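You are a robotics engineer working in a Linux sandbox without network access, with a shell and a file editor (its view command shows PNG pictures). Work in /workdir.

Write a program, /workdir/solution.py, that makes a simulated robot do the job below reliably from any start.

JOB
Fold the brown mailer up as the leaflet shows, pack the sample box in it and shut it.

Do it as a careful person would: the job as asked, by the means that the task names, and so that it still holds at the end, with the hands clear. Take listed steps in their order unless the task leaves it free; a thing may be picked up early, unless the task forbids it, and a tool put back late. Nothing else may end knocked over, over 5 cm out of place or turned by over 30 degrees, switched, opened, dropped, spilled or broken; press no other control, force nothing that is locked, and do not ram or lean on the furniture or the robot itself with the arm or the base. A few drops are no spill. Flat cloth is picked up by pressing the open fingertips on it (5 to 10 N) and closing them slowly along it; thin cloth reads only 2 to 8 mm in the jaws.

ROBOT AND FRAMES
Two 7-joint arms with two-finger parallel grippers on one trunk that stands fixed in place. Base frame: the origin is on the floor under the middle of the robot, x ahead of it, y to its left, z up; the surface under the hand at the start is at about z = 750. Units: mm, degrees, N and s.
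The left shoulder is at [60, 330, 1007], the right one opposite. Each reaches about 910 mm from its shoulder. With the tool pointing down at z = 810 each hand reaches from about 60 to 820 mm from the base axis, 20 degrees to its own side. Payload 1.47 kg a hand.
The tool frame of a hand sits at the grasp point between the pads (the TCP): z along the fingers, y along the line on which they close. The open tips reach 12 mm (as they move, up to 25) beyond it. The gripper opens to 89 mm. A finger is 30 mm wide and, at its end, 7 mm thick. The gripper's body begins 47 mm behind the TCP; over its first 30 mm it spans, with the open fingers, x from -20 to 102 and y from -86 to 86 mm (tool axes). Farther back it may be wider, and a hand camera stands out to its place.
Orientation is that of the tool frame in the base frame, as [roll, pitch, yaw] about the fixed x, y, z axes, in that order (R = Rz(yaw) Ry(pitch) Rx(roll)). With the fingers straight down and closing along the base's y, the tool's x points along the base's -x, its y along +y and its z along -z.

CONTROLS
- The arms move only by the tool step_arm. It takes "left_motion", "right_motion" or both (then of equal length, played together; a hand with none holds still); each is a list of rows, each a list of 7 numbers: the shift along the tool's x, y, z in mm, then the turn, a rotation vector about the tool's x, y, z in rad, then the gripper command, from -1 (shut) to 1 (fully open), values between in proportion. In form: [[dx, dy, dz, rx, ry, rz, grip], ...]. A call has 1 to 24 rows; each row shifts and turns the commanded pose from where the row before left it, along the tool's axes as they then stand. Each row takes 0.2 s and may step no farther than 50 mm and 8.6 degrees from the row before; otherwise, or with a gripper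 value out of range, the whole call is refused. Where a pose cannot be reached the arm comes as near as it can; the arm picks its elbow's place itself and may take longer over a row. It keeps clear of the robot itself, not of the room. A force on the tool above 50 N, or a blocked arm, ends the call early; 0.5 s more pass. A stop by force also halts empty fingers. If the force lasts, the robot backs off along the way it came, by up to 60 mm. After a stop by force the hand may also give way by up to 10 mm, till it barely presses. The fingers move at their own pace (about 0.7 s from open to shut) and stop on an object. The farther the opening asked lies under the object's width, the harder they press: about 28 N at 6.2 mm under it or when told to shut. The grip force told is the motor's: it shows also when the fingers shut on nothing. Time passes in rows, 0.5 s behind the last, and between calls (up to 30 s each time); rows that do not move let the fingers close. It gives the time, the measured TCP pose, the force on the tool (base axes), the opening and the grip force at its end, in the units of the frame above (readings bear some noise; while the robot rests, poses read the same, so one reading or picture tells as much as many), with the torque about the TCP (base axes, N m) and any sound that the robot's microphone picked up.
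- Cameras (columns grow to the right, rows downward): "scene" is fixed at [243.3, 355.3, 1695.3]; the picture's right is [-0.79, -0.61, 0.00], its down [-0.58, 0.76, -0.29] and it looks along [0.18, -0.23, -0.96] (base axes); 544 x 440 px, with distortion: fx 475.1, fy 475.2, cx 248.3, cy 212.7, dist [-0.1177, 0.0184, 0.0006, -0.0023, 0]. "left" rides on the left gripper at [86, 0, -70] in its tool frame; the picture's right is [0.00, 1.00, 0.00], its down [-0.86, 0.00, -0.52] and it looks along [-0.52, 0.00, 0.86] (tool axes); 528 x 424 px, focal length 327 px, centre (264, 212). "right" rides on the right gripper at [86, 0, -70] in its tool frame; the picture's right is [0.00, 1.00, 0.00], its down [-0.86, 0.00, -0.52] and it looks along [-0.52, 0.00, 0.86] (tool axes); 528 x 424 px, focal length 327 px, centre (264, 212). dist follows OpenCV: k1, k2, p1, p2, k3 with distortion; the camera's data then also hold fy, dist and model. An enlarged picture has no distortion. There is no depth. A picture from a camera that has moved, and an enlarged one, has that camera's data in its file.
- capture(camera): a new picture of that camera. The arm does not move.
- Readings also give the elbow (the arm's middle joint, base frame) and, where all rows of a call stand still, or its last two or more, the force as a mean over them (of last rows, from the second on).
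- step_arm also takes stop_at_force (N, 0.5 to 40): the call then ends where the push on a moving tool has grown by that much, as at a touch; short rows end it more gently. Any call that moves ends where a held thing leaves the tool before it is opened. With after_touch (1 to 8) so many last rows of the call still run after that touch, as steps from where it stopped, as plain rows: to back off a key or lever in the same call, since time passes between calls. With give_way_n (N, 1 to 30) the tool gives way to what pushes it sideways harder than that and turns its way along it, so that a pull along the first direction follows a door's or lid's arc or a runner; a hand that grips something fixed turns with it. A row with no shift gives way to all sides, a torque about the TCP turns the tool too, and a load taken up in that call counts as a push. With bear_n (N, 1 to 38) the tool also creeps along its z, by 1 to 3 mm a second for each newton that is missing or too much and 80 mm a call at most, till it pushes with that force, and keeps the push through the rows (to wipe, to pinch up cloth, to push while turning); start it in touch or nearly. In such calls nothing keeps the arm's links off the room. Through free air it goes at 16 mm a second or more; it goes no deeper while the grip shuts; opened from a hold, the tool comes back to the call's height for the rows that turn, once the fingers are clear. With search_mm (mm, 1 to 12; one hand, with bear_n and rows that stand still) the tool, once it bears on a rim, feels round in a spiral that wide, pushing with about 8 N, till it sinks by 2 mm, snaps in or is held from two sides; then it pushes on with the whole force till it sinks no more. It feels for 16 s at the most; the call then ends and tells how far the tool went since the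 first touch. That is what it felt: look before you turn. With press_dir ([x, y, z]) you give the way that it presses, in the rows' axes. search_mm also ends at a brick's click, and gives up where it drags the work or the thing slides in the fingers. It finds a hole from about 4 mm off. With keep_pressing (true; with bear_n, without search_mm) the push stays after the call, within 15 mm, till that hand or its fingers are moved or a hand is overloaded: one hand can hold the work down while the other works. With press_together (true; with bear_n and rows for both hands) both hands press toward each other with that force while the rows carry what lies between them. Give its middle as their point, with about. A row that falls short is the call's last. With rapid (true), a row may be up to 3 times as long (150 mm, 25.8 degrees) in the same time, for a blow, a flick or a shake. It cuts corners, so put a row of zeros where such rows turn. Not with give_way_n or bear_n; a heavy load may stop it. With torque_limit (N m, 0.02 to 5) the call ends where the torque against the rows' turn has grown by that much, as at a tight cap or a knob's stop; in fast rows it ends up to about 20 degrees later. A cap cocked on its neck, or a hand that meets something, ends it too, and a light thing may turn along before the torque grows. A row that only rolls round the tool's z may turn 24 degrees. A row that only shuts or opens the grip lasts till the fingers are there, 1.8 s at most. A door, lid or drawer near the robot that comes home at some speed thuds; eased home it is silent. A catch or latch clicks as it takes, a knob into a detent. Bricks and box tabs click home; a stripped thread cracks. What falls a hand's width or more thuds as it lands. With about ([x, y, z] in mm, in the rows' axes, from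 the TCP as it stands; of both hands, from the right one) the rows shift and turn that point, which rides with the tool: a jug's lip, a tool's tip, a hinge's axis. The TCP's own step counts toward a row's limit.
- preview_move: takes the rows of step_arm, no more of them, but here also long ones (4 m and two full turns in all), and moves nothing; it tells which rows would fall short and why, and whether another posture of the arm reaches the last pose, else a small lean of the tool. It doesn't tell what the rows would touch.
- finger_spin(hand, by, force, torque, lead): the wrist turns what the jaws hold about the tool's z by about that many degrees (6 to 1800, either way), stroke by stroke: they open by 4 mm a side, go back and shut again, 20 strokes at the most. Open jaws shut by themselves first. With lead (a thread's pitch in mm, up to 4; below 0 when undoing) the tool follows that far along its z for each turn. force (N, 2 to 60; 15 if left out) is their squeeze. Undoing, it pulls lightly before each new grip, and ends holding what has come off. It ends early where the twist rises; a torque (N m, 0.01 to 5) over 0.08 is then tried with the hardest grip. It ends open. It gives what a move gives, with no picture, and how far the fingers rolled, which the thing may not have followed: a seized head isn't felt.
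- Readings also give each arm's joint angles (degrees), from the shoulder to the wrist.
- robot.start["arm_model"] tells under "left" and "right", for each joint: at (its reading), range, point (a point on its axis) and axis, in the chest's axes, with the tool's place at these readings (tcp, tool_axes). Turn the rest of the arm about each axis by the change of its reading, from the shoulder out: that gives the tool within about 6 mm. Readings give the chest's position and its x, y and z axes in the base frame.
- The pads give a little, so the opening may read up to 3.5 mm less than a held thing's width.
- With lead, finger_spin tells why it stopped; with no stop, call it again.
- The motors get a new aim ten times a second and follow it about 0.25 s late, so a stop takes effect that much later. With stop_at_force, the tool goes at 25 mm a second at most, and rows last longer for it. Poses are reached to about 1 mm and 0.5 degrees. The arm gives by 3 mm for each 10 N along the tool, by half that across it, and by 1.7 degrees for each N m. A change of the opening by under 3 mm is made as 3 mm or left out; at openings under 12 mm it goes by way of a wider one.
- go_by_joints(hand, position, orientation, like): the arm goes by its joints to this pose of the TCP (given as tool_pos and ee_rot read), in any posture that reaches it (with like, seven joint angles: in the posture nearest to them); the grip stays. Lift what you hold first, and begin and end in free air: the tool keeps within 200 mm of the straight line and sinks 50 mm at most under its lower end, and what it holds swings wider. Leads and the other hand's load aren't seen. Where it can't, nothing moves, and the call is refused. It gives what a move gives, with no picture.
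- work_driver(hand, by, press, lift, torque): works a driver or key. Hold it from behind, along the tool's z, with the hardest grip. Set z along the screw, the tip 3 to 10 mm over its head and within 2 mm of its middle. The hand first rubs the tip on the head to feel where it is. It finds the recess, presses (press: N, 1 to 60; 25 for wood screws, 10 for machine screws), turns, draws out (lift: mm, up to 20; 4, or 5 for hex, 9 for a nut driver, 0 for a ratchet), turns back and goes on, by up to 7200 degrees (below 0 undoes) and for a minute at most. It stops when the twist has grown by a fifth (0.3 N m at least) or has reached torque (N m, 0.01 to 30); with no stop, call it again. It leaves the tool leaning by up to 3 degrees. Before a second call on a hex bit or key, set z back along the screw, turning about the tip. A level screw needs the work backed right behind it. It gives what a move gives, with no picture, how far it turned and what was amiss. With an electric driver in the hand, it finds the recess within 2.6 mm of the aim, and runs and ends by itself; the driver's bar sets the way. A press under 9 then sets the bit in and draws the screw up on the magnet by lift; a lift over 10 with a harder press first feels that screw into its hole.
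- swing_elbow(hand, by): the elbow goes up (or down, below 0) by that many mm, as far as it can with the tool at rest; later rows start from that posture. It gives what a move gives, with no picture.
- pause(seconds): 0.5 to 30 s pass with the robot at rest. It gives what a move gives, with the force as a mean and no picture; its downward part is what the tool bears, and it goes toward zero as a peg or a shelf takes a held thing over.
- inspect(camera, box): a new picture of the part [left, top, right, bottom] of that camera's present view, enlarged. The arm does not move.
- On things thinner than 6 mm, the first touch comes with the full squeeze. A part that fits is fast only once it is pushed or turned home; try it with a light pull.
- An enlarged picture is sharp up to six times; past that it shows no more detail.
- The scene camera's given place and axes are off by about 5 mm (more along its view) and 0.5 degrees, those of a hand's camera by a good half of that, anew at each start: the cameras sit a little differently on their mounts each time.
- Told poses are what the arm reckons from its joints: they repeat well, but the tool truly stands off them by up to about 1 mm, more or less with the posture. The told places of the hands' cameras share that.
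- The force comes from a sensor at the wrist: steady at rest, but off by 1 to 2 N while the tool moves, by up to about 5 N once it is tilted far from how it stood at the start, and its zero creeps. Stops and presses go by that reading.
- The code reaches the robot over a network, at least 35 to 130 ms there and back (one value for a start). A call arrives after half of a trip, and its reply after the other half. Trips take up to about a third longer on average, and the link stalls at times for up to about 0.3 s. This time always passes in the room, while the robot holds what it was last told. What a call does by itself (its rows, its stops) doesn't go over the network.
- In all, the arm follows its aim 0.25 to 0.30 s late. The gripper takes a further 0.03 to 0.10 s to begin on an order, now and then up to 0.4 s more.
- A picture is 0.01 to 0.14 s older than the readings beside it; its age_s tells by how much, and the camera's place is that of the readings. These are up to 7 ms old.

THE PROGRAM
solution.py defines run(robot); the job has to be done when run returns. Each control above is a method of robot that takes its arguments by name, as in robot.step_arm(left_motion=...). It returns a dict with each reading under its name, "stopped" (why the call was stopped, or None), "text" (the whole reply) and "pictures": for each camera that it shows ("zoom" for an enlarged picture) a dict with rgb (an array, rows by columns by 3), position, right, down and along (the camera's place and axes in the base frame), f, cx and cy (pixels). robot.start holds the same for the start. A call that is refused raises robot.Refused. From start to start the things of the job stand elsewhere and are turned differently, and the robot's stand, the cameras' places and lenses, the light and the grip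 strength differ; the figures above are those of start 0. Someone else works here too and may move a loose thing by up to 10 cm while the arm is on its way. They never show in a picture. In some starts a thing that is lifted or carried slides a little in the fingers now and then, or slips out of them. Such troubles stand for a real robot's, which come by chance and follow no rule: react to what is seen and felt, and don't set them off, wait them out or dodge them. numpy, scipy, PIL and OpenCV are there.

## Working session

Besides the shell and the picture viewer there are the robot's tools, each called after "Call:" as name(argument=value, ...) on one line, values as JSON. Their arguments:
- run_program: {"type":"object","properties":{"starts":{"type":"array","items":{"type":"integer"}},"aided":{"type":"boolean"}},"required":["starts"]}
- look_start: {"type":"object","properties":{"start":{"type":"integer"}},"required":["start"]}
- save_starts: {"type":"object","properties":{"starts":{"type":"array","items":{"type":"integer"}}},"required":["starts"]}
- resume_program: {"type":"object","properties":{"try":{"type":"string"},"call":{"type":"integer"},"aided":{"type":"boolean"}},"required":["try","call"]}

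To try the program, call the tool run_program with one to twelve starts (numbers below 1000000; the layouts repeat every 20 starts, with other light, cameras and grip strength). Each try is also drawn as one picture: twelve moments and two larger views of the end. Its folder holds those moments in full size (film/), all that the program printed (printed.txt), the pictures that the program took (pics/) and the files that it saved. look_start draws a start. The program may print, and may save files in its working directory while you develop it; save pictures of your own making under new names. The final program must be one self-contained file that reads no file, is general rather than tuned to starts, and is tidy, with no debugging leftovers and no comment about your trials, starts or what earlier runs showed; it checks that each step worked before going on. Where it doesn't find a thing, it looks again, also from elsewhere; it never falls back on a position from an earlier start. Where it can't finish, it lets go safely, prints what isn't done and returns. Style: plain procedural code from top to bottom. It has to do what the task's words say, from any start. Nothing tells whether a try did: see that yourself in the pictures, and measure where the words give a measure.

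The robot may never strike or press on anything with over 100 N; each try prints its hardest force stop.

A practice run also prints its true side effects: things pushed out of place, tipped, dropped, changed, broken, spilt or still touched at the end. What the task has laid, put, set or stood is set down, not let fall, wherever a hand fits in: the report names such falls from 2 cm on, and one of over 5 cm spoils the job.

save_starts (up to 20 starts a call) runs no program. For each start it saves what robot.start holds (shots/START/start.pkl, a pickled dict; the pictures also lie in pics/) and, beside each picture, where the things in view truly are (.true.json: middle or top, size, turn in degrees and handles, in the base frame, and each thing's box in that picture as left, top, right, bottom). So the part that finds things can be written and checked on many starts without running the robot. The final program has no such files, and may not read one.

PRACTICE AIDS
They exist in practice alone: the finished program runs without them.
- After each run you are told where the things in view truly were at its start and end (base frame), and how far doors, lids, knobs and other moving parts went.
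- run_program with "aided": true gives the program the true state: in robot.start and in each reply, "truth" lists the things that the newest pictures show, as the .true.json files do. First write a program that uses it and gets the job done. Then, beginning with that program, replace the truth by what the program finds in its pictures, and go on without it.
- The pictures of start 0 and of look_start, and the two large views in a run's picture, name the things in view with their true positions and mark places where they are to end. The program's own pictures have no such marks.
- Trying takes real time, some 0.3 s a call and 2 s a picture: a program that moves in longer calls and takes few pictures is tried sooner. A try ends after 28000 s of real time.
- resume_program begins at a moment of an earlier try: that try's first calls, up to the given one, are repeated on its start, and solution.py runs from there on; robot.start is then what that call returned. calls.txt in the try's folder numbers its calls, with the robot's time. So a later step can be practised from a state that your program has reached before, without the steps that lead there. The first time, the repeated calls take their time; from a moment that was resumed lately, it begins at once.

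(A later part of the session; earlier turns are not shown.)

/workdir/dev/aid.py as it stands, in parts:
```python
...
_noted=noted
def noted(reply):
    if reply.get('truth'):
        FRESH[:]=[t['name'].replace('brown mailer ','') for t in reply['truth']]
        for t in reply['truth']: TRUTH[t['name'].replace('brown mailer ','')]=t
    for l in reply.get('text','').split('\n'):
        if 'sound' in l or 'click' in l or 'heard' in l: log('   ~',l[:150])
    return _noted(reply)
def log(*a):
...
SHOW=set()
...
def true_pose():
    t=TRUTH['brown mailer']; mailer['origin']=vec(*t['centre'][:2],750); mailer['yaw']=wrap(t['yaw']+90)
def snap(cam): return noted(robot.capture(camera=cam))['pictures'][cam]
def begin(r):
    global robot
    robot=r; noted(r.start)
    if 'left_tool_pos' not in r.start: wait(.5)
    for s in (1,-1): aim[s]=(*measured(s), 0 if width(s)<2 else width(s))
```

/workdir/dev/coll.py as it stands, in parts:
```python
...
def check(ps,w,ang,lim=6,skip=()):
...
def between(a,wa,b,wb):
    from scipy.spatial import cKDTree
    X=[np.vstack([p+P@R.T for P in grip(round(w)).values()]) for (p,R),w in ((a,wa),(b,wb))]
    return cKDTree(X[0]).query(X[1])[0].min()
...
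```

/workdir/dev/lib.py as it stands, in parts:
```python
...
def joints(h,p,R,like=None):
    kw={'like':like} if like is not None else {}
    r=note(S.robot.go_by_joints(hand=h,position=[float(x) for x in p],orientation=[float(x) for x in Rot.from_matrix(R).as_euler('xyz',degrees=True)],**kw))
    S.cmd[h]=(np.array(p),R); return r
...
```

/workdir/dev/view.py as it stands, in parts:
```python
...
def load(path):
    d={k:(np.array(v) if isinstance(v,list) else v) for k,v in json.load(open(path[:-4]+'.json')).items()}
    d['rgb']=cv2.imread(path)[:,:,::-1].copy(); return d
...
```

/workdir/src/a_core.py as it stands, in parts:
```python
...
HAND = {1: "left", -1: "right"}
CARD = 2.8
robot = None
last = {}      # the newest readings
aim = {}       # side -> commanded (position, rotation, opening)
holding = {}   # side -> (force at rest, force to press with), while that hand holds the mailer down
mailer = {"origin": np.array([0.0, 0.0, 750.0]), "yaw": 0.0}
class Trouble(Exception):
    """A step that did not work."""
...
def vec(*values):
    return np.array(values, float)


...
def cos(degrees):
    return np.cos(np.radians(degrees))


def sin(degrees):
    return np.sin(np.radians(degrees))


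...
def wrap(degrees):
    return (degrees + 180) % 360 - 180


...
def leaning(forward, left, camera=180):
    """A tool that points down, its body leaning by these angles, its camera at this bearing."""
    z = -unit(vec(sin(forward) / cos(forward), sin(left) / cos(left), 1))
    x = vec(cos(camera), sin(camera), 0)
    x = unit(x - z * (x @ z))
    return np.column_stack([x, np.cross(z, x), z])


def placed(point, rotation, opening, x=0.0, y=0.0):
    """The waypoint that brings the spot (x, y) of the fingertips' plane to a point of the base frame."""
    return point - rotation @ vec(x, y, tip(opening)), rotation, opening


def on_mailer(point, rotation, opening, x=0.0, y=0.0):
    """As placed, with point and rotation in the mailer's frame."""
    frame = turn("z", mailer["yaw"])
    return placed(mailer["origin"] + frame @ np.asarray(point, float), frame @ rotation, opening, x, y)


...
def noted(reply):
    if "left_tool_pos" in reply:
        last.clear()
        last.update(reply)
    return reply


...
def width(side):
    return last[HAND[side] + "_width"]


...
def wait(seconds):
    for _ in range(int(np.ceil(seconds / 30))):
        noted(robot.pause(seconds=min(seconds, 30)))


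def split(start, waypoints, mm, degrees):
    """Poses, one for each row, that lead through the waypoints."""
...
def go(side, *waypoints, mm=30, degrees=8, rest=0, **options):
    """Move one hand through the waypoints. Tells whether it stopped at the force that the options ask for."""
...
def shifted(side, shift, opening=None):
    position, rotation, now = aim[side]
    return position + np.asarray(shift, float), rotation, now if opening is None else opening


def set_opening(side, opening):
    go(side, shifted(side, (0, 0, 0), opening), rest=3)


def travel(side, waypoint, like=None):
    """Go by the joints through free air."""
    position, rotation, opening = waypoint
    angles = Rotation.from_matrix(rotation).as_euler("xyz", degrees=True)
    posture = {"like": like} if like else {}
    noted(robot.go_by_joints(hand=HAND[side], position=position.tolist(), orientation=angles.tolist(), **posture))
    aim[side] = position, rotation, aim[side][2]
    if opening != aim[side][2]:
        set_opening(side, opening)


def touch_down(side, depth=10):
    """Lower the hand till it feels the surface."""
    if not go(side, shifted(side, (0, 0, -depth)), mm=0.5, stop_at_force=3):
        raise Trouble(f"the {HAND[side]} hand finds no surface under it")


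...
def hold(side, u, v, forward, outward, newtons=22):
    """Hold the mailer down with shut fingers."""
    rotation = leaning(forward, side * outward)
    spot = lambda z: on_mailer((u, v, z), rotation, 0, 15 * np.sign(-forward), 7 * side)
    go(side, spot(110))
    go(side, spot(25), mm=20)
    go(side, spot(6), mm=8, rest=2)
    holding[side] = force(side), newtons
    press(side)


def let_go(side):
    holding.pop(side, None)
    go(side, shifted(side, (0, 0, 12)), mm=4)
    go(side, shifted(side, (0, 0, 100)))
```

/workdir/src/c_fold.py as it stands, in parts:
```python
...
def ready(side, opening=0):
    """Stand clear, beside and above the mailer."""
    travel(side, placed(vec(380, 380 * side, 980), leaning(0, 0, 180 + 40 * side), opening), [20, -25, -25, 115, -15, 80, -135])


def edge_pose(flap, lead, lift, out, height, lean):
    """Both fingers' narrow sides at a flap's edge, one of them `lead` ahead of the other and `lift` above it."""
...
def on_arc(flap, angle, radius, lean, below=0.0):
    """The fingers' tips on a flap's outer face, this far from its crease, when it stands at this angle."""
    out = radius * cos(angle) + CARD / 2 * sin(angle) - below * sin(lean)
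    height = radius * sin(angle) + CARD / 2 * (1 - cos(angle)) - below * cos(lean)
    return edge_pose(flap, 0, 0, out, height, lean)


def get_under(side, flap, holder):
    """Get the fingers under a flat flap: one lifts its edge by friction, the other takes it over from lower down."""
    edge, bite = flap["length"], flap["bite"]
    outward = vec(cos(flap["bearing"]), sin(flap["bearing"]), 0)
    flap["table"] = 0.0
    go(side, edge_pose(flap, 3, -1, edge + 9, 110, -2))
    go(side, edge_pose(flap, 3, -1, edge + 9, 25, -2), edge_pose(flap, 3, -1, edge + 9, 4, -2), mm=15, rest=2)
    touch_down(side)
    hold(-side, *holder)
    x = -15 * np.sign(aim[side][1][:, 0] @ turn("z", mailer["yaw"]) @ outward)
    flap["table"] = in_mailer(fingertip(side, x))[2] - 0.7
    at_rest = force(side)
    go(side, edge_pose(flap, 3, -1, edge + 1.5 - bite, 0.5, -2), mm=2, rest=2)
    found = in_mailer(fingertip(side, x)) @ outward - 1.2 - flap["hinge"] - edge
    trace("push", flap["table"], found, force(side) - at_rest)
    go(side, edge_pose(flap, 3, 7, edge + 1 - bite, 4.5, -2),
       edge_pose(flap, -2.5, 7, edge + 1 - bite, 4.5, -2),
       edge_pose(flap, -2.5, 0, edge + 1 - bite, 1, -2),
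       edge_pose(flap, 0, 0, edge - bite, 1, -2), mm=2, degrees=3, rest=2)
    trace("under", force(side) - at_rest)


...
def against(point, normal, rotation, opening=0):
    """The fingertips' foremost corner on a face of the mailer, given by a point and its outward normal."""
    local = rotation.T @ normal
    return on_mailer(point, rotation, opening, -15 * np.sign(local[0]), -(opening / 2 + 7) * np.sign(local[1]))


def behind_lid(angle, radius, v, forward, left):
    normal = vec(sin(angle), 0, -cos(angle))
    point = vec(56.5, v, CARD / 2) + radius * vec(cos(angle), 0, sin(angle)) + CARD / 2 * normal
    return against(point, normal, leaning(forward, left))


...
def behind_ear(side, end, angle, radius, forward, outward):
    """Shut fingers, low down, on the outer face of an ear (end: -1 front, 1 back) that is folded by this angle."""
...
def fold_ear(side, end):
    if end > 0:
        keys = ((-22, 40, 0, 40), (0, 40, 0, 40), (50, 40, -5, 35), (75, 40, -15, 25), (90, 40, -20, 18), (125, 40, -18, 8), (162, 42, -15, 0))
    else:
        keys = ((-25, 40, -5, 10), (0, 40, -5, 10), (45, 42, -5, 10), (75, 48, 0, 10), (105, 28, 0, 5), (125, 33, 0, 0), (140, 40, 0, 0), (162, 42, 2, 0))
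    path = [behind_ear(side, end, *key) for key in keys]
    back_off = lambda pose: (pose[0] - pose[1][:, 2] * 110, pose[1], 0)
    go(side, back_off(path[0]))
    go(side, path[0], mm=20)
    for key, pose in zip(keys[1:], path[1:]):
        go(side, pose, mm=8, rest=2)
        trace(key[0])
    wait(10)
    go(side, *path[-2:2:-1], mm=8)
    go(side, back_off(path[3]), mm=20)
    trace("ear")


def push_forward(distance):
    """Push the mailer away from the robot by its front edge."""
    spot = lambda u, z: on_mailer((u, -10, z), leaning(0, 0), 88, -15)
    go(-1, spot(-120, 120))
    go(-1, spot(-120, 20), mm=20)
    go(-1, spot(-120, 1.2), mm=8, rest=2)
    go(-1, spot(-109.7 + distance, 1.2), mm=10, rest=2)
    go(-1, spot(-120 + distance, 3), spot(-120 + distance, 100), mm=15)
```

```bash
cd /workdir; dev/l
```

```text
runs/031_start10
[38.0, -39.5, -37.0, 137.7, -23.0, 76.7, -126.8] [38.2, -39.1, -37.2, 137.5, -22.8, 76.7, -126.7]
0 d0,0,1,0|B=79 lBE=5 rBE=-1|L0.6,-1.0,0.1 R-1.4,0.6,11.8
50 d0,0,1,0|B=79 lBE=49 rBE=-1|L0.8,-0.5,0.2 R-1.4,0.6,11.8
75 d0,0,1,0|B=78 lBE=75 rBE=-1|R-0.9,0.3,11.4
90 d0,0,1,0|B=76 lBE=93 rBE=-1|L0.2,0.8,-1.0 R-0.2,-0.2,11.1
  ! ['left hand out of reach, approached as far as the arm can: row 3 (row 3: joint 1 at its end (1 is at the shoulder); short by 6.0 mm and 2.0 degrees)']
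TROUBLE the left hand cannot reach its pose
end d0,0,0,0|F=83 B=76 lBE=108 rBE=-1|L-0.6,0.7,-0.2 R-0.2,-0.2,10.9
```

```bash
cd /workdir; python - <<'E'
s=open('dev/aid.py').read()
s=s.replace("    return _noted(reply)","    if 'left_joint angles' in reply:\n        with open('joints.txt','a') as f: builtins.print(reply['time_s'],*[' '.join('%.0f'%x for x in reply[h+k])+' |' for h in ('left','right') for k in ('_tool_pos','_joint angles','_elbow')],file=f)\n    return _noted(reply)")
open('dev/aid.py','w').write(s)
E
dev/mk <<'E'
ready(1); ready(-1)
snap('scene'); true_pose()
SHOW.update('F B lFE lBE rFE rBE'.split())
for side in (1,):
    hold(-side, 0, -180*side, 0, 15, 15)
    fold_ear(side,1)
E
```

```text
(no output)
```

Call:
resume_program(try="runs/029_start10", call=112, aided=true)

```text
start 10: the program ran to its end; ended at 411 s after 16 calls; force stops 0; side effects: pk mailer right inner is still touched; pk mailer left back ear is still touched; picture: runs/032_start10/film.png
truly, at the start (base frame, mm): brown mailer middle [356.0, 41.0, 751.0], turned -87.0 degrees; sample box middle [395.0, -272.0, 763.0], turned -69.0 degrees; brown mailer inside top [360.0, 41.0, 753.0], turned -87.0 degrees; brown mailer left back ear middle [431.0, 165.0, 751.0], turned to 0.0 degrees (shut 90.0, open 0.0); brown mailer left lid wing middle [515.0, 156.0, 751.0], turned to 0.0 degrees (shut 90.0, open 0.0); brown mailer left outer wall middle [349.0, 166.0, 751.0], turned to -0.0 degrees (shut 90.0, open 0.0); brown mailer left wall top middle [347.0, 196.0, 751.0], turned to 0.0 degrees (shut 90.0, open 0.0); brown mailer left inner wall middle [346.0, 225.0, 751.0], turned to 0.0 degrees (shut 90.0, open 0.0); brown mailer back wall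 middle [439.0, 45.0, 751.0], turned to -0.0 degrees (shut 90.0, open 0.0); brown mailer lid middle [520.0, 50.0, 751.0], turned to -0.0 degrees (shut 90.0, open 0.0); brown mailer left front ear middle [267.0, 156.0, 751.0], turned to -0.0 degrees (shut 90.0, open 0.0); brown mailer tuck flap middle [597.0, 54.0, 751.0], turned to -0.0 degrees (shut 90.0, open 0.0); brown mailer front wall middle [273.0, 36.0, 751.0], turned to 0.0 degrees (shut 90.0, open 0.0); brown mailer right inner wall middle [366.0, -143.0, 751.0], turned to 0.0 degrees (shut 90.0, open 0.0); brown mailer right wall top middle [364.0, -114.0, 751.0], turned to 0.0 degrees (shut 90.0, open 0.0); brown mailer right back ear middle [444.0, -74.0, 751.0], turned to 0.0 degrees (shut 90.0, open 0.0)
truly, at the end (base frame, mm): brown mailer middle [399.0, 44.0, 752.0], turned -86.0 degrees; sample box middle [395.0, -272.0, 763.0], turned -69.0 degrees; brown mailer inside top [403.0, 44.0, 753.0], turned -86.0 degrees; brown mailer right inner wall middle [411.0, -140.0, 751.0], turned to 0.4 degrees (shut 90.0, open 0.0); brown mailer left back ear middle [434.0, 133.0, 782.0], turned to 108.9 degrees (shut 90.0, open 0.0); brown mailer right wall top middle [409.0, -111.0, 751.0], turned to -0.3 degrees (shut 90.0, open 0.0); brown mailer left outer wall middle [391.0, 168.0, 752.0], turned to 0.1 degrees (shut 90.0, open 0.0); brown mailer right outer wall middle [407.0, -81.0, 751.0], turned to -0.0 degrees (shut 90.0, open 0.0); brown mailer left wall top middle [389.0, 198.0, 752.0], turned to -0.6 degrees (shut 90.0, open 0.0); brown mailer left front ear middle [331.0, 159.0, 776.0], turned to -0.7 degrees (shut 90.0, open 0.0); brown mailer right front ear middle [347.0, -80.0, 776.0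], turned to -0.7 degrees (shut 90.0, open 0.0); brown mailer right back ear middle [470.0, -72.0, 776.0], turned to -1.4 degrees (shut 90.0, open 0.0); brown mailer left inner wall middle [387.0, 227.0, 752.0], turned to 0.6 degrees (shut 90.0, open 0.0); brown mailer left lid wing middle [475.0, 155.0, 857.0], turned to 0.5 degrees (shut 90.0, open 0.0); brown mailer back wall middle [462.0, 48.0, 777.0], turned to 75.0 degrees (shut 90.0, open 0.0); brown mailer front wall middle [339.0, 40.0, 778.0], turned to 82.7 degrees (shut 90.0, open 0.0)
truly, parts that move: brown mailer left back ear turns from 90 (shut) to 0 (open) degrees: 0 at the start, -1.4 to 108.9 on the way, 108.9 at the end; brown mailer left lid wing turns from 90 (shut) to 0 (open) degrees: 0 at the start, 0 to 0.5 on the way, 0.5 at the end; brown mailer left outer wall turns from 90 (shut) to 0 (open) degrees: -0 at the start, -0 to 0.1 on the way, 0.1 at the end; brown mailer left wall top turns from 90 (shut) to 0 (open) degrees: 0 at the start, -0.6 to 0 on the way, -0.6 at the end; brown mailer left inner wall turns from 90 (shut) to 0 (open) degrees: 0 at the start, 0 to 0.6 on the way, 0.6 at the end; brown mailer back wall turns from 90 (shut) to 0 (open) degrees: -0 at the start, -0 to 78.7 on the way, 75 at the end; brown mailer lid turns from 90 (shut) to 0 (open) degrees: -0 at the start, -0 to 1.4 on the way, 1.3 at the end; brown mailer left front ear turns from 90 (shut) to 0 (open) degrees: -0 at the start, -0.7 to -0 on the way, -0.7 at the end
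```

```bash
cd /workdir; cat $(ls -d runs/* | tail -1)/joints.txt
```

```text
379.0 379 280 1034 | -53 -48 44 132 31 87 158 | -25 155 1232 | 381 -280 1034 | 70 -46 -43 132 -30 86 -141 | 28 -517 1237 |
385.4 380 380 1004 | 38 -40 -37 138 -23 77 -126 | -41 450 1260 | 381 -280 1034 | 70 -46 -43 132 -30 86 -141 | 29 -516 1237 |
386.8 380 380 1004 | 38 -40 -37 138 -23 77 -126 | -41 450 1260 | 380 -380 1004 | 38 -39 -37 138 -23 77 -127 | -40 -449 1261 |
390.3 380 380 1004 | 38 -40 -37 138 -23 77 -126 | -41 450 1260 | 412 -135 885 | 77 -16 -54 144 2 40 -161 | 90 -389 1297 |
391.9 380 380 1004 | 38 -40 -37 138 -23 77 -126 | -42 450 1260 | 412 -135 800 | 131 -10 -108 147 10 25 -171 | 143 -349 1292 |
393.5 380 380 1004 | 38 -40 -37 138 -23 77 -126 | -41 450 1260 | 411 -135 781 | 136 -16 -115 148 -1 21 -163 | 167 -366 1282 |
395.7 380 380 1004 | 38 -40 -37 138 -23 77 -126 | -41 450 1260 | 412 -135 778 | 134 -20 -114 148 -10 21 -156 | 177 -383 1275 |
397.7 380 380 1004 | 38 -40 -37 138 -23 77 -126 | -41 450 1260 | 412 -135 777 | 134 -20 -114 148 -11 21 -156 | 179 -383 1275 |
399.2 380 380 1004 | 38 -40 -37 138 -23 77 -126 | -41 450 1260 | 412 -135 777 | 134 -20 -114 148 -11 20 -156 | 178 -384 1275 |
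401.3 473 262 864 | 86 -56 -93 139 -25 42 -164 | 96 579 1166 | 412 -135 777 | 134 -20 -114 148 -11 20 -156 | 178 -384 1275 |
403.1 478 192 779 | 106 -59 -111 140 -36 25 -156 | 180 567 1141 | 412 -135 777 | 134 -20 -114 148 -11 20 -156 | 178 -384 1275 |
404.7 462 204 779 | 102 -59 -110 143 -37 25 -157 | 161 574 1144 | 412 -135 777 | 134 -20 -114 148 -11 20 -156 | 178 -384 1275 |
406.7 430 188 781 | 103 -47 -109 152 -41 14 -148 | 158 541 1192 | 412 -135 777 | 134 -20 -114 148 -11 20 -156 | 178 -384 1275 |
408.3 418 170 784 | 121 -21 -117 160 -40 -8 -133 | 165 415 1272 | 412 -135 777 | 134 -20 -114 148 -11 20 -156 | 178 -384 1275 |
409.8 415 157 785 | 156 -7 -138 163 -18 -14 -138 | 144 330 1293 | 412 -135 777 | 134 -20 -114 148 -11 20 -156 | 178 -384 1275 |
411.0 407 144 785 | 176 -4 -148 163 3 -9 -149 | 127 307 1296 | 412 -135 777 | 134 -20 -114 148 -11 20 -156 | 178 -384 1275 |
```

```bash
cd /workdir; cat > dev/kin.py <<'E'
import numpy as np, pickle
from scipy.spatial.transform import Rotation as Rot
_m=pickle.load(open('/workdir/shots/10/start.pkl','rb'))['arm_model']
MOD={s:{k:np.array(v,float) for k,v in _m[h].items()} for s,h in ((1,'left'),(-1,'right'))}
CH=np.array([0,0,1007.])
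def fk(s,q):
    m=MOD[s]; R=np.eye(3); t=np.zeros(3); P=[]; Ax=[]
    for p,a,d in zip(m['point'],m['axis'],np.radians(np.array(q)-m['at'])):
        a=a/np.linalg.norm(a); P.append(t+R@p); Ax.append(R@a)
        r=Rot.from_rotvec(a*d).as_matrix(); t=t+R@(p-r@p); R=R@r
    return t+R@m['tcp']+CH, R@m['tool_axes'].T, np.array(P)+CH, np.array(Ax)
def jac(s,q):
    p,R,P,Ax=fk(s,q); return p,R,np.vstack([np.cross(Ax,p-P).T/1000,Ax.T])
def ik(s,q,p,R,it=12,W=np.ones(7)):
    q=np.array(q,float); lo,hi=MOD[s]['range'].T
    for _ in range(it):
        a,B,J=jac(s,q); e=np.r_[(p-a)/1000,Rot.from_matrix(R@B.T).as_rotvec()]
        if np.abs(e).max()<1e-5: break
        Jw=J*W; q=np.clip(q+np.degrees(W*(Jw.T@np.linalg.solve(Jw@Jw.T+1e-5*np.eye(6),e))),lo,hi)
    return q
E
cat > /tmp/t.py <<'E'
import sys; sys.path.insert(0,'/workdir/dev')
from kin import *
np.set_printoptions(precision=0,suppress=True,linewidth=200)
L=[[np.array(x.split(),float) for x in l.split('|')[:-1]] for l in open('/workdir/runs/032_start10/joints.txt')]
for s,k,rng in ((1,1,range(8,15)),(-1,4,range(2,6))):
 for i in rng:
    q0,q1=L[i][k],L[i+1][k]; a,A_,_,_=fk(s,q0); b,B,P,_=fk(s,q1); w=Rot.from_matrix(A_.T@B).as_rotvec(); q=q0
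    for t in np.linspace(0,1,21)[1:]: q=ik(s,q,a+t*(b-a),A_@Rot.from_rotvec(w*t).as_matrix())
    print(q0,'->',q1,'minnorm',q,'wrist',P[4])
E
python /tmp/t.py
```

```text
[  38.  -40.  -37.  138.  -23.   77. -126.] -> [  86.  -56.  -93.  139.  -25.   42. -164.] minnorm [  86.  -47.  -93.  140.  -11.   39. -174.] wrist [ 389.  434. 1040.]
[  86.  -56.  -93.  139.  -25.   42. -164.] -> [ 106.  -59. -111.  140.  -36.   25. -156.] minnorm [ 107.  -56. -112.  141.  -31.   24. -160.] wrist [394. 370. 946.]
[ 106.  -59. -111.  140.  -36.   25. -156.] -> [ 102.  -59. -110.  143.  -37.   25. -157.] minnorm [ 102.  -59. -110.  143.  -37.   25. -157.] wrist [378. 378. 947.]
[ 102.  -59. -110.  143.  -37.   25. -157.] -> [ 103.  -47. -109.  152.  -41.   14. -148.] minnorm [ 103.  -47. -109.  152.  -41.   14. -148.] wrist [338. 350. 958.]
[ 103.  -47. -109.  152.  -41.   14. -148.] -> [ 121.  -21. -117.  160.  -40.   -8. -133.] minnorm [ 121.  -21. -117.  160.  -39.   -8. -134.] wrist [298. 306. 965.]
[ 121.  -21. -117.  160.  -40.   -8. -133.] -> [ 156.   -7. -138.  163.  -18.  -14. -138.] minnorm [ 155.   -7. -136.  163.  -16.  -14. -139.] wrist [273. 259. 975.]
[ 156.   -7. -138.  163.  -18.  -14. -138.] -> [ 176.   -4. -148.  163.    3.   -9. -149.] minnorm [ 175.   -4. -147.  163.    4.   -9. -150.] wrist [259. 223. 982.]
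[  38.  -39.  -37.  138.  -23.   77. -127.] -> [  77.  -16.  -54.  144.    2.   40. -161.] minnorm [  78.  -16.  -55.  144.    1.   40. -160.] wrist [ 346. -230. 1117.]
[  77.  -16.  -54.  144.    2.   40. -161.] -> [ 131.  -10. -108.  147.   10.   25. -171.] minnorm [  58.    4.  -32.  145.   33.   29. -175.] wrist [ 344. -216. 1038.]
[ 131.  -10. -108.  147.   10.   25. -171.] -> [ 136.  -16. -115.  148.   -1.   21. -163.] minnorm [ 139.  -14. -117.  148.    3.   21. -166.] wrist [ 345. -227. 1014.]
[ 136.  -16. -115.  148.   -1.   21. -163.] -> [ 134.  -20. -114.  148.  -10.   21. -156.] minnorm [ 138.  -17. -117.  148.   -2.   21. -162.] wrist [ 347. -233. 1006.]
```

```bash
cd /workdir; python - <<'E'
s=open('src/a_core.py').read()
a=s.index('def travel'); b=s.index('def touch_down')
s=s[:a]+'''def kinematics(side, joints):
    """The tool's position and rotation at these joint angles, and how they change with each angle."""
    model = arm_model[HAND[side]]
    shift, rotation, points, axes = vec(*last["chest position"]), np.array(last["chest axes"]).T, [], []
    for point, axis, change in zip(np.array(model["point"]), np.array(model["axis"]), np.radians(joints - model["at"])):
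        points.append(shift + rotation @ point)
        axes.append(rotation @ axis)
        step = cv2.Rodrigues(axis * change)[0]
        shift, rotation = shift + rotation @ (point - step @ point), rotation @ step
    position = shift + rotation @ model["tcp"]
    rates = np.hstack([np.cross(axes, position - points) / 1000, axes]).T
    return position, rotation @ np.array(model["tool_axes"]).T, rates


def solve(side, joints, pose, tries):
    """The joint angles next to the given ones that reach a pose, or None."""
    for _ in range(tries):
        position, rotation, rates = kinematics(side, joints)
        error = np.r_[(pose[0] - position) / 1000, Rotation.from_matrix(pose[1] @ rotation.T).as_rotvec()]
        if np.abs(error).max() < 1e-3:
            return joints
        step = np.degrees(rates.T @ np.linalg.solve(rates @ rates.T + 1e-4 * np.eye(6), error))
        joints = joints + step * min(1, 20 / np.abs(step).max())
    return None


def posture_for(side, path):
    """The cost and the joint angles of the posture from which the arm follows a path most easily."""
    low, high = np.array(arm_model[HAND[side]]["range"]).T
    poses = split(path[0], path[1:], 40, 10)
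    best = np.inf, None
    bearing = np.degrees(np.arctan2(330 - side * path[0][0][1], path[0][0][0]))
    for swivel in (0, 20, 40, 60, 80, 100):
        first = solve(side, vec(bearing + swivel, -15 - swivel / 2, -swivel, 120, -swivel / 2, 70, -90), path[0], 60)
        if first is None:
            continue
        first[6] = wrap(first[6])
        track = [first]
        for pose in poses:
            track.append(solve(side, track[-1], pose, 8))
            if track[-1] is None:
                break
        else:
            margin = min((track - low).min(), (high - track).min())
            cost = 3 * max(20 - margin, 0) + 0.1 * np.abs(np.diff(track, axis=0)).sum() + 0.2 * abs(swivel - 40)
            if margin > 0 and cost < best[0]:
                best = cost, first
    return best


def overhead(waypoint):
    """The same pose, higher than anything of the job."""
    position, rotation, opening = waypoint
    return vec(*position[:2], mailer["origin"][2] + 285), rotation, opening


def travel(side, *path):
    """Go by the joints, high above the table, to the start of a path, in a posture that suits all of the path."""
    position, rotation, opening = overhead(path[0])
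    _, posture = posture_for(side, [overhead(path[0]), *path])
    if posture is None:
        raise Trouble(f"the {HAND[side]} hand cannot reach its work")
    if aim[side][0][2] < position[2] - 5:
        go(side, overhead(aim[side]), mm=45)
    angles = Rotation.from_matrix(rotation).as_euler("xyz", degrees=True)
    noted(robot.go_by_joints(hand=HAND[side], position=position.tolist(), orientation=angles.tolist(), like=posture.tolist()))
    aim[side] = position, rotation, aim[side][2]
    if opening != aim[side][2]:
        set_opening(side, opening)


'''+s[b:]
s=s.replace('robot = None\n','robot = None\narm_model = {}\n')
s=s.replace('''    go(side, spot(110))
    go(side, spot(25), mm=20)
''','''    travel(side, spot(25), spot(0))
    go(side, spot(25))
''')
open('src/a_core.py','w').write(s)
s=open('src/c_fold.py').read()
s=s.replace('''    travel(side, placed(vec(380, 380 * side, 980), leaning(0, 0, 180 + 40 * side), opening), [20, -25, -25, 115, -15, 80, -135])
''','''    travel(side, overhead((vec(380, 380 * side, 0), leaning(0, 0, 180 + 40 * side), opening)))
''')
s=s.replace('''    go(side, back_off(path[0]))
''','''    travel(side, back_off(path[0]), *path)
    go(side, back_off(path[0]))
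''')
open('src/c_fold.py','w').write(s)
s=open('dev/aid.py').read()
s=s.replace("robot=r; noted(r.start)","robot=r; noted(r.start)\n    import pickle; arm_model.update(r.start.get('arm_model') or pickle.load(open('/workdir/shots/10/start.pkl','rb'))['arm_model'])")
open('dev/aid.py','w').write(s)
E
cat > dev/off.py <<'E'
# offline access to the sources
import glob,pickle,time
for f in sorted(glob.glob('/workdir/src/*.py')): exec(open(f).read())
np.set_printoptions(precision=1,suppress=True,linewidth=200)
_d=pickle.load(open('/workdir/shots/10/start.pkl','rb')); last.update(_d); arm_model.update(_d['arm_model'])
def trace(*a): pass
def report(side,path,tag=''):
    t=time.time(); c,q=posture_for(side,[overhead(path[0]),*path])
    if q is None: print(tag,'NONE'); return
    T=[q]
    for p in split(overhead(path[0]),path,40,10): T.append(solve(side,T[-1],p,8))
    T=np.array(T); print(tag,'cost %.0f'%c,'min',T.min(0).round().astype(int),'max',T.max(0).round().astype(int),'%.1fs'%(time.time()-t))
E
cat > /tmp/t.py <<'E'
exec(open('/workdir/dev/off.py').read())
for x in (365,420,480):
  mailer['origin']=vec(x,0,750)
  for end,keys in ((1,((-22, 40, 0, 40), (0, 40, 0, 40), (50, 40, -5, 35), (75, 40, -15, 25), (90, 40, -20, 18), (125, 40, -18, 8), (162, 42, -15, 0))),(-1,((-25, 40, -5, 10), (0, 40, -5, 10), (45, 42, -5, 10), (75, 48, 0, 10), (105, 28, 0, 5), (125, 33, 0, 0), (140, 40, 0, 0), (162, 42, 2, 0)))):
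    report(1,[behind_ear(1,end,*k) for k in keys],f'{x} ear{end}')
  report(1,[on_mailer((0,180,0),leaning(0,15),0)],'hold flap')
  report(1,[on_mailer((-15,45,0),leaning(-15,30),0)],'hold base')
  report(-1,[behind_lid(*k) for k in ((4, 186, -125, 0, -50),(4, 186, -68, 0, -50),(45, 178, -62, 0, -55),(90, 180, -55, 15, -50), (105, 160, -45, 25, -38), (120, 110, -35, 25, -22), (132, 44, -30, 24, -10), (147, 44, -30, 15, 0))],'back')
E
python /tmp/t.py
```

```text
365 ear1 cost 48 min [ 101  -82 -105  129 -106   33 -134] max [139 -52 -66 154 -41  65 -74] 0.1s
365 ear-1 cost 59 min [ 99 -69 -97 140 -81  46 -99] max [139 -51 -38 166 -38  86 -87] 0.1s
hold flap cost 20 min [  76  -51  -95  137  -36   21 -140] max [ 102  -27  -44  159  -23   74 -133] 0.0s
hold base cost 35 min [ 103  -67 -107  146 -117   28  -94] max [122 -56 -51 158 -55  59 -65] 0.0s
back cost 50 min [ 114  -97 -103   95  -57   46 -154] max [ 153  -61  -77  131  -40   72 -107] 0.1s
420 ear1 cost 45 min [ 107  -85 -105  118 -102   35 -137] max [142 -53 -71 145 -42  67 -81] 0.1s
420 ear-1 cost 39 min [  92  -55 -110  133  -61   25 -115] max [ 148  -29  -42  160  -34   77 -103] 0.1s
hold flap cost 19 min [  82  -41 -108  128  -29   23 -147] max [ 117  -27  -53  149  -21   71 -140] 0.0s
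hold base cost 31 min [ 105  -61 -112  139 -109   19 -103] max [129 -50 -58 149 -52  54 -71] 0.0s
back cost 58 min [ 120  -97 -105   78  -52   50 -159] max [ 157  -64  -80  120  -39   77 -112] 0.1s
480 ear1 cost 43 min [ 114  -87 -106  105  -97   36 -141] max [146 -55 -75 134 -42  69 -89] 0.1s
480 ear-1 cost 36 min [  99  -50 -114  122  -62   31 -118] max [ 151  -36  -51  149  -36   75 -108] 0.1s
hold flap cost 18 min [ 104  -54 -106  116  -59   44 -133] max [ 117  -49  -67  133  -34   77 -128] 0.0s
hold base cost 27 min [ 112  -58 -114  130  -97   20 -108] max [132 -55 -66 139 -53  53 -86] 0.0s
back cost 81 min [ 129 -100 -105   51  -55   58 -165] max [ 162  -70  -81  105  -41   86 -117] 0.1s
```

```bash
cd /workdir
dev/mk <<'E'
ready(1); ready(-1)
snap('scene'); true_pose()
SHOW.update('F B lFE lBE rFE rBE'.split())
for side in (1,-1):
    hold(-side, 0, -180*side, 0, 15, 15)
    fold_ear(side,1); fold_ear(side,-1)
    let_go(-side); ready(1); ready(-1); snap('scene'); trace('end')
E
```

```text
(no output)
```

Call:
resume_program(try="runs/029_start10", call=112, aided=true)

```text
start 10: the program ran to its end; ended at 559 s after 81 calls; force stops 0; side effects: none; picture: runs/033_start10/film.png
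truly, at the start (base frame, mm): brown mailer middle [356.0, 41.0, 751.0], turned -87.0 degrees; sample box middle [395.0, -272.0, 763.0], turned -69.0 degrees; brown mailer inside top [360.0, 41.0, 753.0], turned -87.0 degrees; brown mailer left back ear middle [431.0, 165.0, 751.0], turned to 0.0 degrees (shut 90.0, open 0.0); brown mailer left lid wing middle [515.0, 156.0, 751.0], turned to 0.0 degrees (shut 90.0, open 0.0); brown mailer left outer wall middle [349.0, 166.0, 751.0], turned to -0.0 degrees (shut 90.0, open 0.0); brown mailer left wall top middle [347.0, 196.0, 751.0], turned to 0.0 degrees (shut 90.0, open 0.0); brown mailer left inner wall middle [346.0, 225.0, 751.0], turned to 0.0 degrees (shut 90.0, open 0.0); brown mailer back wall middle [439.0, 45.0, 751.0], turned to -0.0 degrees (shut 90.0, open 0.0); brown mailer lid middle [520.0, 50.0, 751.0], turned to -0.0 degrees (shut 90.0, open 0.0); brown mailer left front ear middle [267.0, 156.0, 751.0], turned to -0.0 degrees (shut 90.0, open 0.0); brown mailer tuck flap middle [597.0, 54.0, 751.0], turned to -0.0 degrees (shut 90.0, open 0.0); brown mailer front wall middle [273.0, 36.0, 751.0], turned to 0.0 degrees (shut 90.0, open 0.0); brown mailer right inner wall middle [366.0, -143.0, 751.0], turned to 0.0 degrees (shut 90.0, open 0.0); brown mailer right wall top middle [364.0, -114.0, 751.0], turned to 0.0 degrees (shut 90.0, open 0.0); brown mailer right back ear middle [444.0, -74.0, 751.0], turned to 0.0 degrees (shut 90.0, open 0.0)
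truly, at the end (base frame, mm): brown mailer middle [405.0, 45.0, 752.0], turned -88.0 degrees; sample box middle [395.0, -272.0, 763.0], turned -69.0 degrees; brown mailer inside top [409.0, 45.0, 753.0], turned -88.0 degrees; brown mailer left lid wing middle [487.0, 154.0, 857.0], turned to 0.4 degrees (shut 90.0, open 0.0); brown mailer left inner wall middle [399.0, 229.0, 752.0], turned to 0.4 degrees (shut 90.0, open 0.0); brown mailer left wall top middle [400.0, 199.0, 752.0], turned to -0.4 degrees (shut 90.0, open 0.0); brown mailer left outer wall middle [401.0, 169.0, 752.0], turned to 0.0 degrees (shut 90.0, open 0.0); brown mailer left back ear middle [442.0, 139.0, 783.0], turned to 93.7 degrees (shut 90.0, open 0.0); brown mailer left front ear middle [365.0, 132.0, 781.0], turned to 103.0 degrees (shut 90.0, open 0.0); brown mailer tuck flap middle [511.0, 48.0, 931.0], turned to 0.8 degrees (shut 90.0, open 0.0); brown mailer right inner wall middle [412.0, -140.0, 752.0], turned to 0.3 degrees (shut 90.0, open 0.0); brown mailer right lid wing middle [495.0, -59.0, 857.0], turned to 0.4 degrees (shut 90.0, open 0.0); brown mailer right wall top middle [411.0, -110.0, 752.0], turned to -0.3 degrees (shut 90.0, open 0.0); brown mailer lid middle [491.0, 48.0, 855.0], turned to 0.9 degrees (shut 90.0, open 0.0); brown mailer right outer wall middle [410.0, -80.0, 752.0], turned to 0.0 degrees (shut 90.0, open 0.0); brown mailer right front ear middle [371.0, -48.0, 781.0], turned to 98.5 degrees (shut 90.0, open 0.0)
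truly, parts that move: brown mailer left back ear turns from 90 (shut) to 0 (open) degrees: 0 at the start, -1.4 to 157.3 on the way, 93.7 at the end; brown mailer left lid wing turns from 90 (shut) to 0 (open) degrees: 0 at the start, 0 to 0.5 on the way, 0.4 at the end; brown mailer left outer wall turns from 90 (shut) to 0 (open) degrees: -0 at the start, -0 to 0.5 on the way, 0 at the end; brown mailer left wall top turns from 90 (shut) to 0 (open) degrees: 0 at the start, -0.6 to 0 on the way, -0.4 at the end; brown mailer left inner wall turns from 90 (shut) to 0 (open) degrees: 0 at the start, 0 to 0.6 on the way, 0.4 at the end; brown mailer back wall turns from 90 (shut) to 0 (open) degrees: -0 at the start, -0 to 78.7 on the way, 73.9 at the end; brown mailer lid turns from 90 (shut) to 0 (open) degrees: -0 at the start, -0 to 1.4 on the way, 0.9 at the end; brown mailer left front ear turns from 90 (shut) to 0 (open) degrees: -0 at the start, -0.7 to 172 on the way, 103 at the end
```

```bash
cd /workdir; dev/l
```

```text
runs/033_start10
0 d0,0,1,0|B=79 lBE=6 rBE=-1|L0.6,-1.1,0.2 R-1.6,-1.0,12.5
50 d0,0,1,0|B=79 lBE=50 rBE=-1|L0.9,-0.5,0.1 R-1.6,-0.9,12.4
75 d0,0,0,0|B=78 lBE=75 rBE=-1|R-1.6,-0.8,12.4
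90 d0,0,0,0|B=78 lBE=93 rBE=-1|L-0.3,0.5,-0.6 R-1.6,-0.9,12.4
125 d0,0,0,0|F=83 B=78 lBE=121 rBE=-1|L-0.6,0.6,-0.5 R-1.5,-0.8,12.3
162 d0,0,1,0|F=83 B=73 lBE=157 rBE=-1|L-1.3,0.3,-0.7 R-1.5,-0.8,12.4
ear d0,0,1,0|F=83 lBE=94 rBE=-1|L-0.1,-0.7,-0.5 R-1.4,-0.5,12.3
0 d0,0,0,0|F=83 lFE=2 lBE=94 rBE=-1|L-0.6,-0.5,-0.4 R-1.2,-0.6,12.2
45 d7,-0,1,-2|F=83 lFE=32 lBE=94 rBE=-1|L-1.6,0.1,-0.6 R0.0,0.7,11.4
75 d7,-0,0,-2|F=86 lFE=78 lBE=94 rBE=-1|L-0.7,0.6,-0.0 R0.1,0.7,11.4
105 d7,-0,0,-2|F=83 B=73 lFE=122 lBE=94 rBE=-1|L-0.4,0.7,0.0 R0.1,0.7,11.4
125 d7,-0,1,-2|F=82 B=73 lFE=140 lBE=94 rBE=-1|L-0.1,0.8,-0.7 R0.4,0.4,11.5
140 d7,-0,0,-2|F=82 B=73 lFE=154 lBE=94 rBE=-1|R0.6,-0.1,11.6
162 d6,-0,1,-2|F=77 B=73 lFE=172 lBE=94 rBE=-1|L1.1,1.2,-0.2 R0.6,-0.1,11.7
ear d6,-0,0,-2|F=77 lFE=103 lBE=94 rBE=-1|L-0.7,-0.5,-0.5 R0.6,-0.3,11.6
end d6,-0,1,-2|lFE=103 lBE=94 rBE=-1|L-0.8,-0.5,-0.5
0 d6,1,1,-2|B=77 lFE=103 lBE=94 rBE=11|L-2.2,-1.1,12.2 R1.3,0.2,-0.0
50 d6,-0,1,-2|B=78 lFE=103 lBE=94 rBE=52|L-2.2,-1.1,12.2 R1.3,-0.3,0.1
75 d6,-0,1,-2|B=78 lFE=103 lBE=94 rBE=76|L-2.1,-1.2,12.1 R0.2,-0.9,0.3
90 d6,1,1,-2|F=77 B=77 lFE=103 lBE=94 rBE=95|L-2.1,-1.4,12.0 R0.2,-1.3,0.7
125 d6,1,1,-2|F=77 B=76 lFE=103 lBE=94 rBE=120|L-2.1,-1.2,12.1 R-0.6,-1.2,0.9
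162 d6,1,1,-2|F=77 B=74 lFE=103 lBE=94 rBE=154|L-2.1,-1.3,12.1 R-0.7,-1.0,1.1
ear d6,1,1,-2|F=77 lFE=103 lBE=94 rBE=92|L-2.3,-1.1,12.3
0 d6,1,1,-2|F=77 lFE=103 lBE=94 rFE=4 rBE=92|L-1.9,-1.2,12.0
45 d6,1,1,-2|F=82 lFE=103 lBE=94 rFE=41 rBE=92|L-1.9,-1.1,12.0 R-0.8,-0.5,0.2
75 d6,1,1,-2|F=83 lFE=103 lBE=94 rFE=75 rBE=92|L-2.0,-1.2,12.1 R0.0,-0.8,0.2
105 d6,1,1,-2|F=83 B=74 lFE=103 lBE=94 rFE=109 rBE=92|L-1.9,-1.2,12.1 R0.8,-0.8,0.8
125 d6,1,1,-2|F=82 B=74 lFE=103 lBE=94 rFE=128 rBE=92|L-1.9,-1.3,12.0 R0.3,-0.9,0.8
140 d6,1,1,-2|F=82 B=74 lFE=103 lBE=94 rFE=142 rBE=92|L-1.9,-1.2,12.0 R0.7,-1.0,0.5
162 d6,1,1,-2|F=79 B=74 lFE=103 lBE=94 rFE=165 rBE=92|L-1.8,-1.3,12.0 R0.8,-0.1,0.6
ear d6,1,1,-2|F=79 lFE=103 lBE=94 rFE=98 rBE=91|L-2.1,-1.3,12.3 R0.8,-0.1,0.6
end d6,1,1,-2|lFE=103 lBE=94 rFE=98|L-0.7,-0.2,-0.4
```

```bash
cd /workdir
python - <<'E'
s=open('src/c_fold.py').read()
b=s.index('def push_forward')
s=s[:b]+'''def over_side(side, angle, radius, lean):
    """Shut fingers on the inner wall, bent over the upright outer wall by this angle."""
    normal = vec(0, side * cos(angle), sin(angle))
    point = vec(0, 96 * side, 57) + radius * vec(0, -side * sin(angle), cos(angle)) + 3 * normal
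    return against(point + vec(7, 0, 0), normal + vec(-1e-3, 0, 0), leaning(0, side * lean, -90 * side))


def astride(side, v, z, lean, opening):
    """Open fingers across a side wall, the outer one's tip at (v, z)."""
    return on_mailer((0, side * v, z), leaning(0, side * lean), opening, 0, side * opening / 2)


def raise_side(side):
    flap = dict(bearing=90 * side, hinge=98, length=114.7, aside=0, opening=53, camera=-90 * side, bite=4.0)
    get_under(side, flap, (-5, -15 * side, 0, 20))
    for key in ((4, 111, 0, 7), (8, 112, 15, 10), (15, 113, 30, 12), (30, 113, 38, 15), (50, 100, 38, 0)):
        go(side, on_arc(flap, *key[:2], *key[2:]), mm=5, degrees=4, rest=2)
        trace(key)
    flap["opening"] = 0
    for key in ((65, 85, 35), (80, 80, 30), (92, 85, 30)):
        go(side, on_arc(flap, *key), mm=8, rest=2)
        trace(key)
    for key in ((5, 46, 30), (30, 48, 30), (55, 48, 30), (70, 24, 28), (90, 34, 20), (110, 36, 10)):
        go(side, over_side(side, *key), mm=8, rest=2)
        trace(key)
    wait(15)
    go(side, *[over_side(side, *key) for key in ((90, 34, 20), (70, 24, 28), (55, 48, 30), (30, 48, 30), (0, 48, 30))], mm=8)
    go(side, shifted(side, (0, 50 * side, 10)), mm=8)
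    trace("raised")


def lock_side(side):
    keys = ((128, 25, 55, 85), (100, 32, 55, 80), (100, 35, 45, 60), (100, 32, 30, 48), (100, 25, 15, 42), (100, 15, 5, 32), (100, 12, 0, 20), (99.5, 12, 0, 12), (95, 12, 0, 0))
    path = [astride(side, *key) for key in keys]
    start = path[0][0] - path[0][1][:, 2] * 70, *path[0][1:]
    travel(side, start, *path)
    go(side, start)
    for key, pose in zip(keys, path):
        go(side, pose, mm=6, degrees=4, rest=3)
        trace(key, width(side))
    go(side, astride(side, 110, 12, 0, 30), rest=3)
    trace("open")
    go(side, astride(side, 110, 90, 0, 30), mm=15)


'''+s[b:]
s=s.replace('''    go(side, edge_pose(flap, 3, -1, edge + 9, 110, -2))
    go(side, edge_pose(flap, 3, -1, edge + 9, 25, -2), edge_pose(flap, 3, -1, edge + 9, 4, -2), mm=15, rest=2)
''','''    travel(side, edge_pose(flap, 3, -1, edge + 9, 4, -2), *rest_of_path)
    go(side, edge_pose(flap, 3, -1, edge + 9, 25, -2))
    go(side, edge_pose(flap, 3, -1, edge + 9, 4, -2), mm=10, rest=2)
''').replace("def get_under(side, flap, holder):","def get_under(side, flap, holder, rest_of_path=()):")
s=s.replace("get_under(side, flap, (-5, -15 * side, 0, 20))","flap['table']=0; get_under(side, flap, (-5, -15 * side, 0, 20), [on_arc(flap, 30, 113, 38), over_side(side, 30, 48, 30), over_side(side, 110, 36, 10)])")
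open('src/c_fold.py','w').write(s)
E
cat >> dev/off.py <<'E'
import sys; sys.path.insert(0,'/workdir/dev'); import coll
def local():
    mailer['origin']=vec(0,0,0); mailer['yaw']=0
def chk(p,ang,lim=5,skip=()): return coll.check(p[:2],p[2],ang,lim=lim,skip=skip)
def gap(a,b): return round(coll.between(a[:2],a[2],b[:2],b[2]))
E
cat > /tmp/t.py <<'E'
exec(open('/workdir/dev/off.py').read()); local()
S={'F':80,'B':76,'lFE':98,'lBE':92,'rFE':98,'rBE':92}
h=on_mailer((-5,-15,2.8),leaning(0,-20),0,0,-7); print('holder',chk(h,S,10),'|',chk(h,{**S,'F':88,'B':88,'rO':90,'rW':90,'rI':90},10))
flap = dict(bearing=90, hinge=98, length=114.7, aside=0, opening=53, camera=-90, bite=4.0,table=0)
for k in ((4, 111, 0, 7), (15, 113, 30, 12), (30, 113, 38, 15), (50, 100, 38, 0),(65, 85, 35), (92, 85, 30)):
    if k[0]>50: flap['opening']=0
    p=on_arc(flap,*k); print(k,chk(p,{**S,'lO':min(k[0],90)}),gap(p,h))
for k in ((5, 46, 30), (30, 48, 30), (55, 48, 30), (70, 24, 28), (90, 34, 20), (110, 36, 10)):
    p=over_side(1,*k); print(k,chk(p,{**S,'lO':90,'lW':k[0]*.6,'lI':k[0]*.4}),gap(p,h),p[0])
for k,(O,t) in zip(((128, 25, 55, 85), (100, 32, 55, 80), (100, 35, 45, 60), (100, 32, 30, 48), (100, 25, 15, 42), (100, 15, 5, 32), (100, 12, 0, 20), (99.5, 12, 0, 12)),((55,55),(90,55),(90,65),(90,90),(90,120),(90,145),(90,165),(90,177))):
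    p=astride(1,*k); print(k,chk(p,{**S,'lO':O,'lW':t/2,'lI':t/2}),gap(p,h))
E
python /tmp/t.py
```

```text
holder pad-/base:0 pad+/base:2 back-/base:6 knuck-/rFE:7 body/rFE:7 | pad-/base:0 pad+/base:2 bbox/Lid:6 back-/base:6 body/rI:8 body/rW:9 knuck-/rI:9 body/rFE:9 knuck-/rFE:10
(4, 111, 0, 7) pad+/lI:-1 pad-/lI:-1 back+/lI:4 back-/lI:4 99
(15, 113, 30, 12) pad+/lI:-1 pad-/lI:-1 164
(30, 113, 38, 15) pad+/lI:-0 pad-/lI:-0 174
(50, 100, 38, 0) pad+/lI:-0 pad-/lI:-0 146
(65, 85, 35) pad+/lI:0 pad-/lI:0 117
(92, 85, 30) pad+/lI:-1 pad-/lI:-1 79
(5, 46, 30) pad+/lI:-0 pad-/lI:-0 79 [ -0.  120.1 116.6]
(30, 48, 30) pad+/lI:-0 pad-/lI:-0 59 [ -0.   99.7 113.6]
(55, 48, 30) pad+/lI:-0 pad-/lI:-0 41 [ -0.   83.5 100.5]
(70, 24, 28) pad+/lI:-0 pad-/lI:-0 30 [ 0.  72.6 96.5]
(90, 34, 20) pad+/lI:-0 pad-/lI:-0 5 [ 0.  56.2 87.9]
(110, 36, 10) pad+/lI:-0 pad-/lI:-0 0 [-0.  50.6 74. ]
(128, 25, 55, 85)  59
(100, 32, 55, 80) pad+/lO:1 36
(100, 35, 45, 60) pad-/lI:-1 pad+/lO:1 35
(100, 32, 30, 48) pad-/lI:-1 pad+/lO:1 36
(100, 25, 15, 42) pad-/lI:-1 pad+/lO:1 24
(100, 15, 5, 32) pad-/lI:-1 pad+/lO:1 9
(100, 12, 0, 20) pad-/lI:-1 pad+/lO:1 pad+/lW:3 11
(99.5, 12, 0, 12) pad-/lFE:-1 pad+/lO:0 pad-/lI:0 pad+/lW:2 pad-/lBE:4 pad-/lW:4 link+/lO:5 18
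```

```bash
cd /workdir; sed -i 's/(70, 24, 28), (90, 34, 20), (110, 36, 10)/(70, 24, 32), (90, 34, 32), (110, 36, 32)/; s/((90, 34, 20), (70, 24, 28)/((90, 34, 32), (70, 24, 32)/; s/over_side(side, 110, 36, 10)/over_side(side, 110, 36, 32)/' src/c_fold.py
dev/mk <<'E'
snap('scene'); true_pose()
SHOW.update('F B lFE lBE lO lW lI'.split())
raise_side(1); snap('scene'); trace('rest')
lock_side(1)
let_go(-1); ready(1); ready(-1); snap('scene'); trace('end')
E
```

```text
(no output)
```

Call:
resume_program(try="runs/033_start10", call=193, aided=true)

```text
start 10: the program ran to its end; ended at 672 s after 55 calls; force stops 1, the hardest at 50 N; side effects: pk mailer is still touched; pk mailer left side is still touched; pk mailer left inner is still touched; picture: runs/034_start10/film.png
truly, at the start (base frame, mm): brown mailer middle [356.0, 41.0, 751.0], turned -87.0 degrees; sample box middle [395.0, -272.0, 763.0], turned -69.0 degrees; brown mailer inside top [360.0, 41.0, 753.0], turned -87.0 degrees; brown mailer left back ear middle [431.0, 165.0, 751.0], turned to 0.0 degrees (shut 90.0, open 0.0); brown mailer left lid wing middle [515.0, 156.0, 751.0], turned to 0.0 degrees (shut 90.0, open 0.0); brown mailer left outer wall middle [349.0, 166.0, 751.0], turned to -0.0 degrees (shut 90.0, open 0.0); brown mailer left wall top middle [347.0, 196.0, 751.0], turned to 0.0 degrees (shut 90.0, open 0.0); brown mailer left inner wall middle [346.0, 225.0, 751.0], turned to 0.0 degrees (shut 90.0, open 0.0); brown mailer back wall middle [439.0, 45.0, 751.0], turned to -0.0 degrees (shut 90.0, open 0.0); brown mailer lid middle [520.0, 50.0, 751.0], turned to -0.0 degrees (shut 90.0, open 0.0); brown mailer left front ear middle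 [267.0, 156.0, 751.0], turned to -0.0 degrees (shut 90.0, open 0.0); brown mailer tuck flap middle [597.0, 54.0, 751.0], turned to -0.0 degrees (shut 90.0, open 0.0); brown mailer front wall middle [273.0, 36.0, 751.0], turned to 0.0 degrees (shut 90.0, open 0.0); brown mailer right inner wall middle [366.0, -143.0, 751.0], turned to 0.0 degrees (shut 90.0, open 0.0); brown mailer right wall top middle [364.0, -114.0, 751.0], turned to 0.0 degrees (shut 90.0, open 0.0); brown mailer right back ear middle [444.0, -74.0, 751.0], turned to 0.0 degrees (shut 90.0, open 0.0)
truly, at the end (base frame, mm): brown mailer middle [406.0, 51.0, 751.0], turned -88.0 degrees; sample box middle [395.0, -272.0, 763.0], turned -69.0 degrees; brown mailer inside top [410.0, 51.0, 753.0], turned -88.0 degrees; brown mailer left wall top middle [403.0, 146.0, 807.0], turned to 31.1 degrees (shut 90.0, open 0.0); brown mailer left inner wall middle [403.0, 128.0, 790.0], turned to 107.4 degrees (shut 90.0, open 0.0); brown mailer left outer wall middle [402.0, 149.0, 778.0], turned to 91.3 degrees (shut 90.0, open 0.0); brown mailer left back ear middle [442.0, 146.0, 782.0], turned to 93.8 degrees (shut 90.0, open 0.0); brown mailer left front ear middle [364.0, 143.0, 782.0], turned to 93.8 degrees (shut 90.0, open 0.0); brown mailer front wall middle [343.0, 49.0, 777.0], turned to 75.5 degrees (shut 90.0, open 0.0); brown mailer back wall middle [469.0, 53.0, 777.0], turned to 74.6 degrees (shut 90.0, open 0.0); brown mailer right front ear middle [370.0, -42.0, 782.0], turned to 98.2 degrees (shut 90.0, open 0.0); brown mailer right back ear middle [449.0, -42.0, 782.0], turned to 91.2 degrees (shut 90.0, open 0.0); brown mailer left lid wing middle [487.0, 160.0, 857.0], turned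 to 0.4 degrees (shut 90.0, open 0.0); brown mailer right outer wall middle [410.0, -74.0, 752.0], turned to 0.7 degrees (shut 90.0, open 0.0); brown mailer lid middle [491.0, 54.0, 856.0], turned to 0.3 degrees (shut 90.0, open 0.0); brown mailer right wall top middle [411.0, -104.0, 752.0], turned to -0.3 degrees (shut 90.0, open 0.0)
truly, parts that move: brown mailer left back ear turns from 90 (shut) to 0 (open) degrees: 0 at the start, -1.4 to 157.3 on the way, 93.8 at the end; brown mailer left lid wing turns from 90 (shut) to 0 (open) degrees: 0 at the start, 0 to 0.5 on the way, 0.4 at the end; brown mailer left outer wall turns from 90 (shut) to 0 (open) degrees: -0 at the start, -0 to 99.5 on the way, 91.3 at the end; brown mailer left wall top turns from 90 (shut) to 0 (open) degrees: 0 at the start, -0.6 to 62.4 on the way, 31.1 at the end; brown mailer left inner wall turns from 90 (shut) to 0 (open) degrees: 0 at the start, 0 to 109.7 on the way, 107.4 at the end; brown mailer back wall turns from 90 (shut) to 0 (open) degrees: -0 at the start, -0 to 78.7 on the way, 74.6 at the end; brown mailer lid turns from 90 (shut) to 0 (open) degrees: -0 at the start, -0 to 1.4 on the way, 0.3 at the end; brown mailer left front ear turns from 90 (shut) to 0 (open) degrees: -0 at the start, -0.7 to 172 on the way, 93.8 at the end
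```

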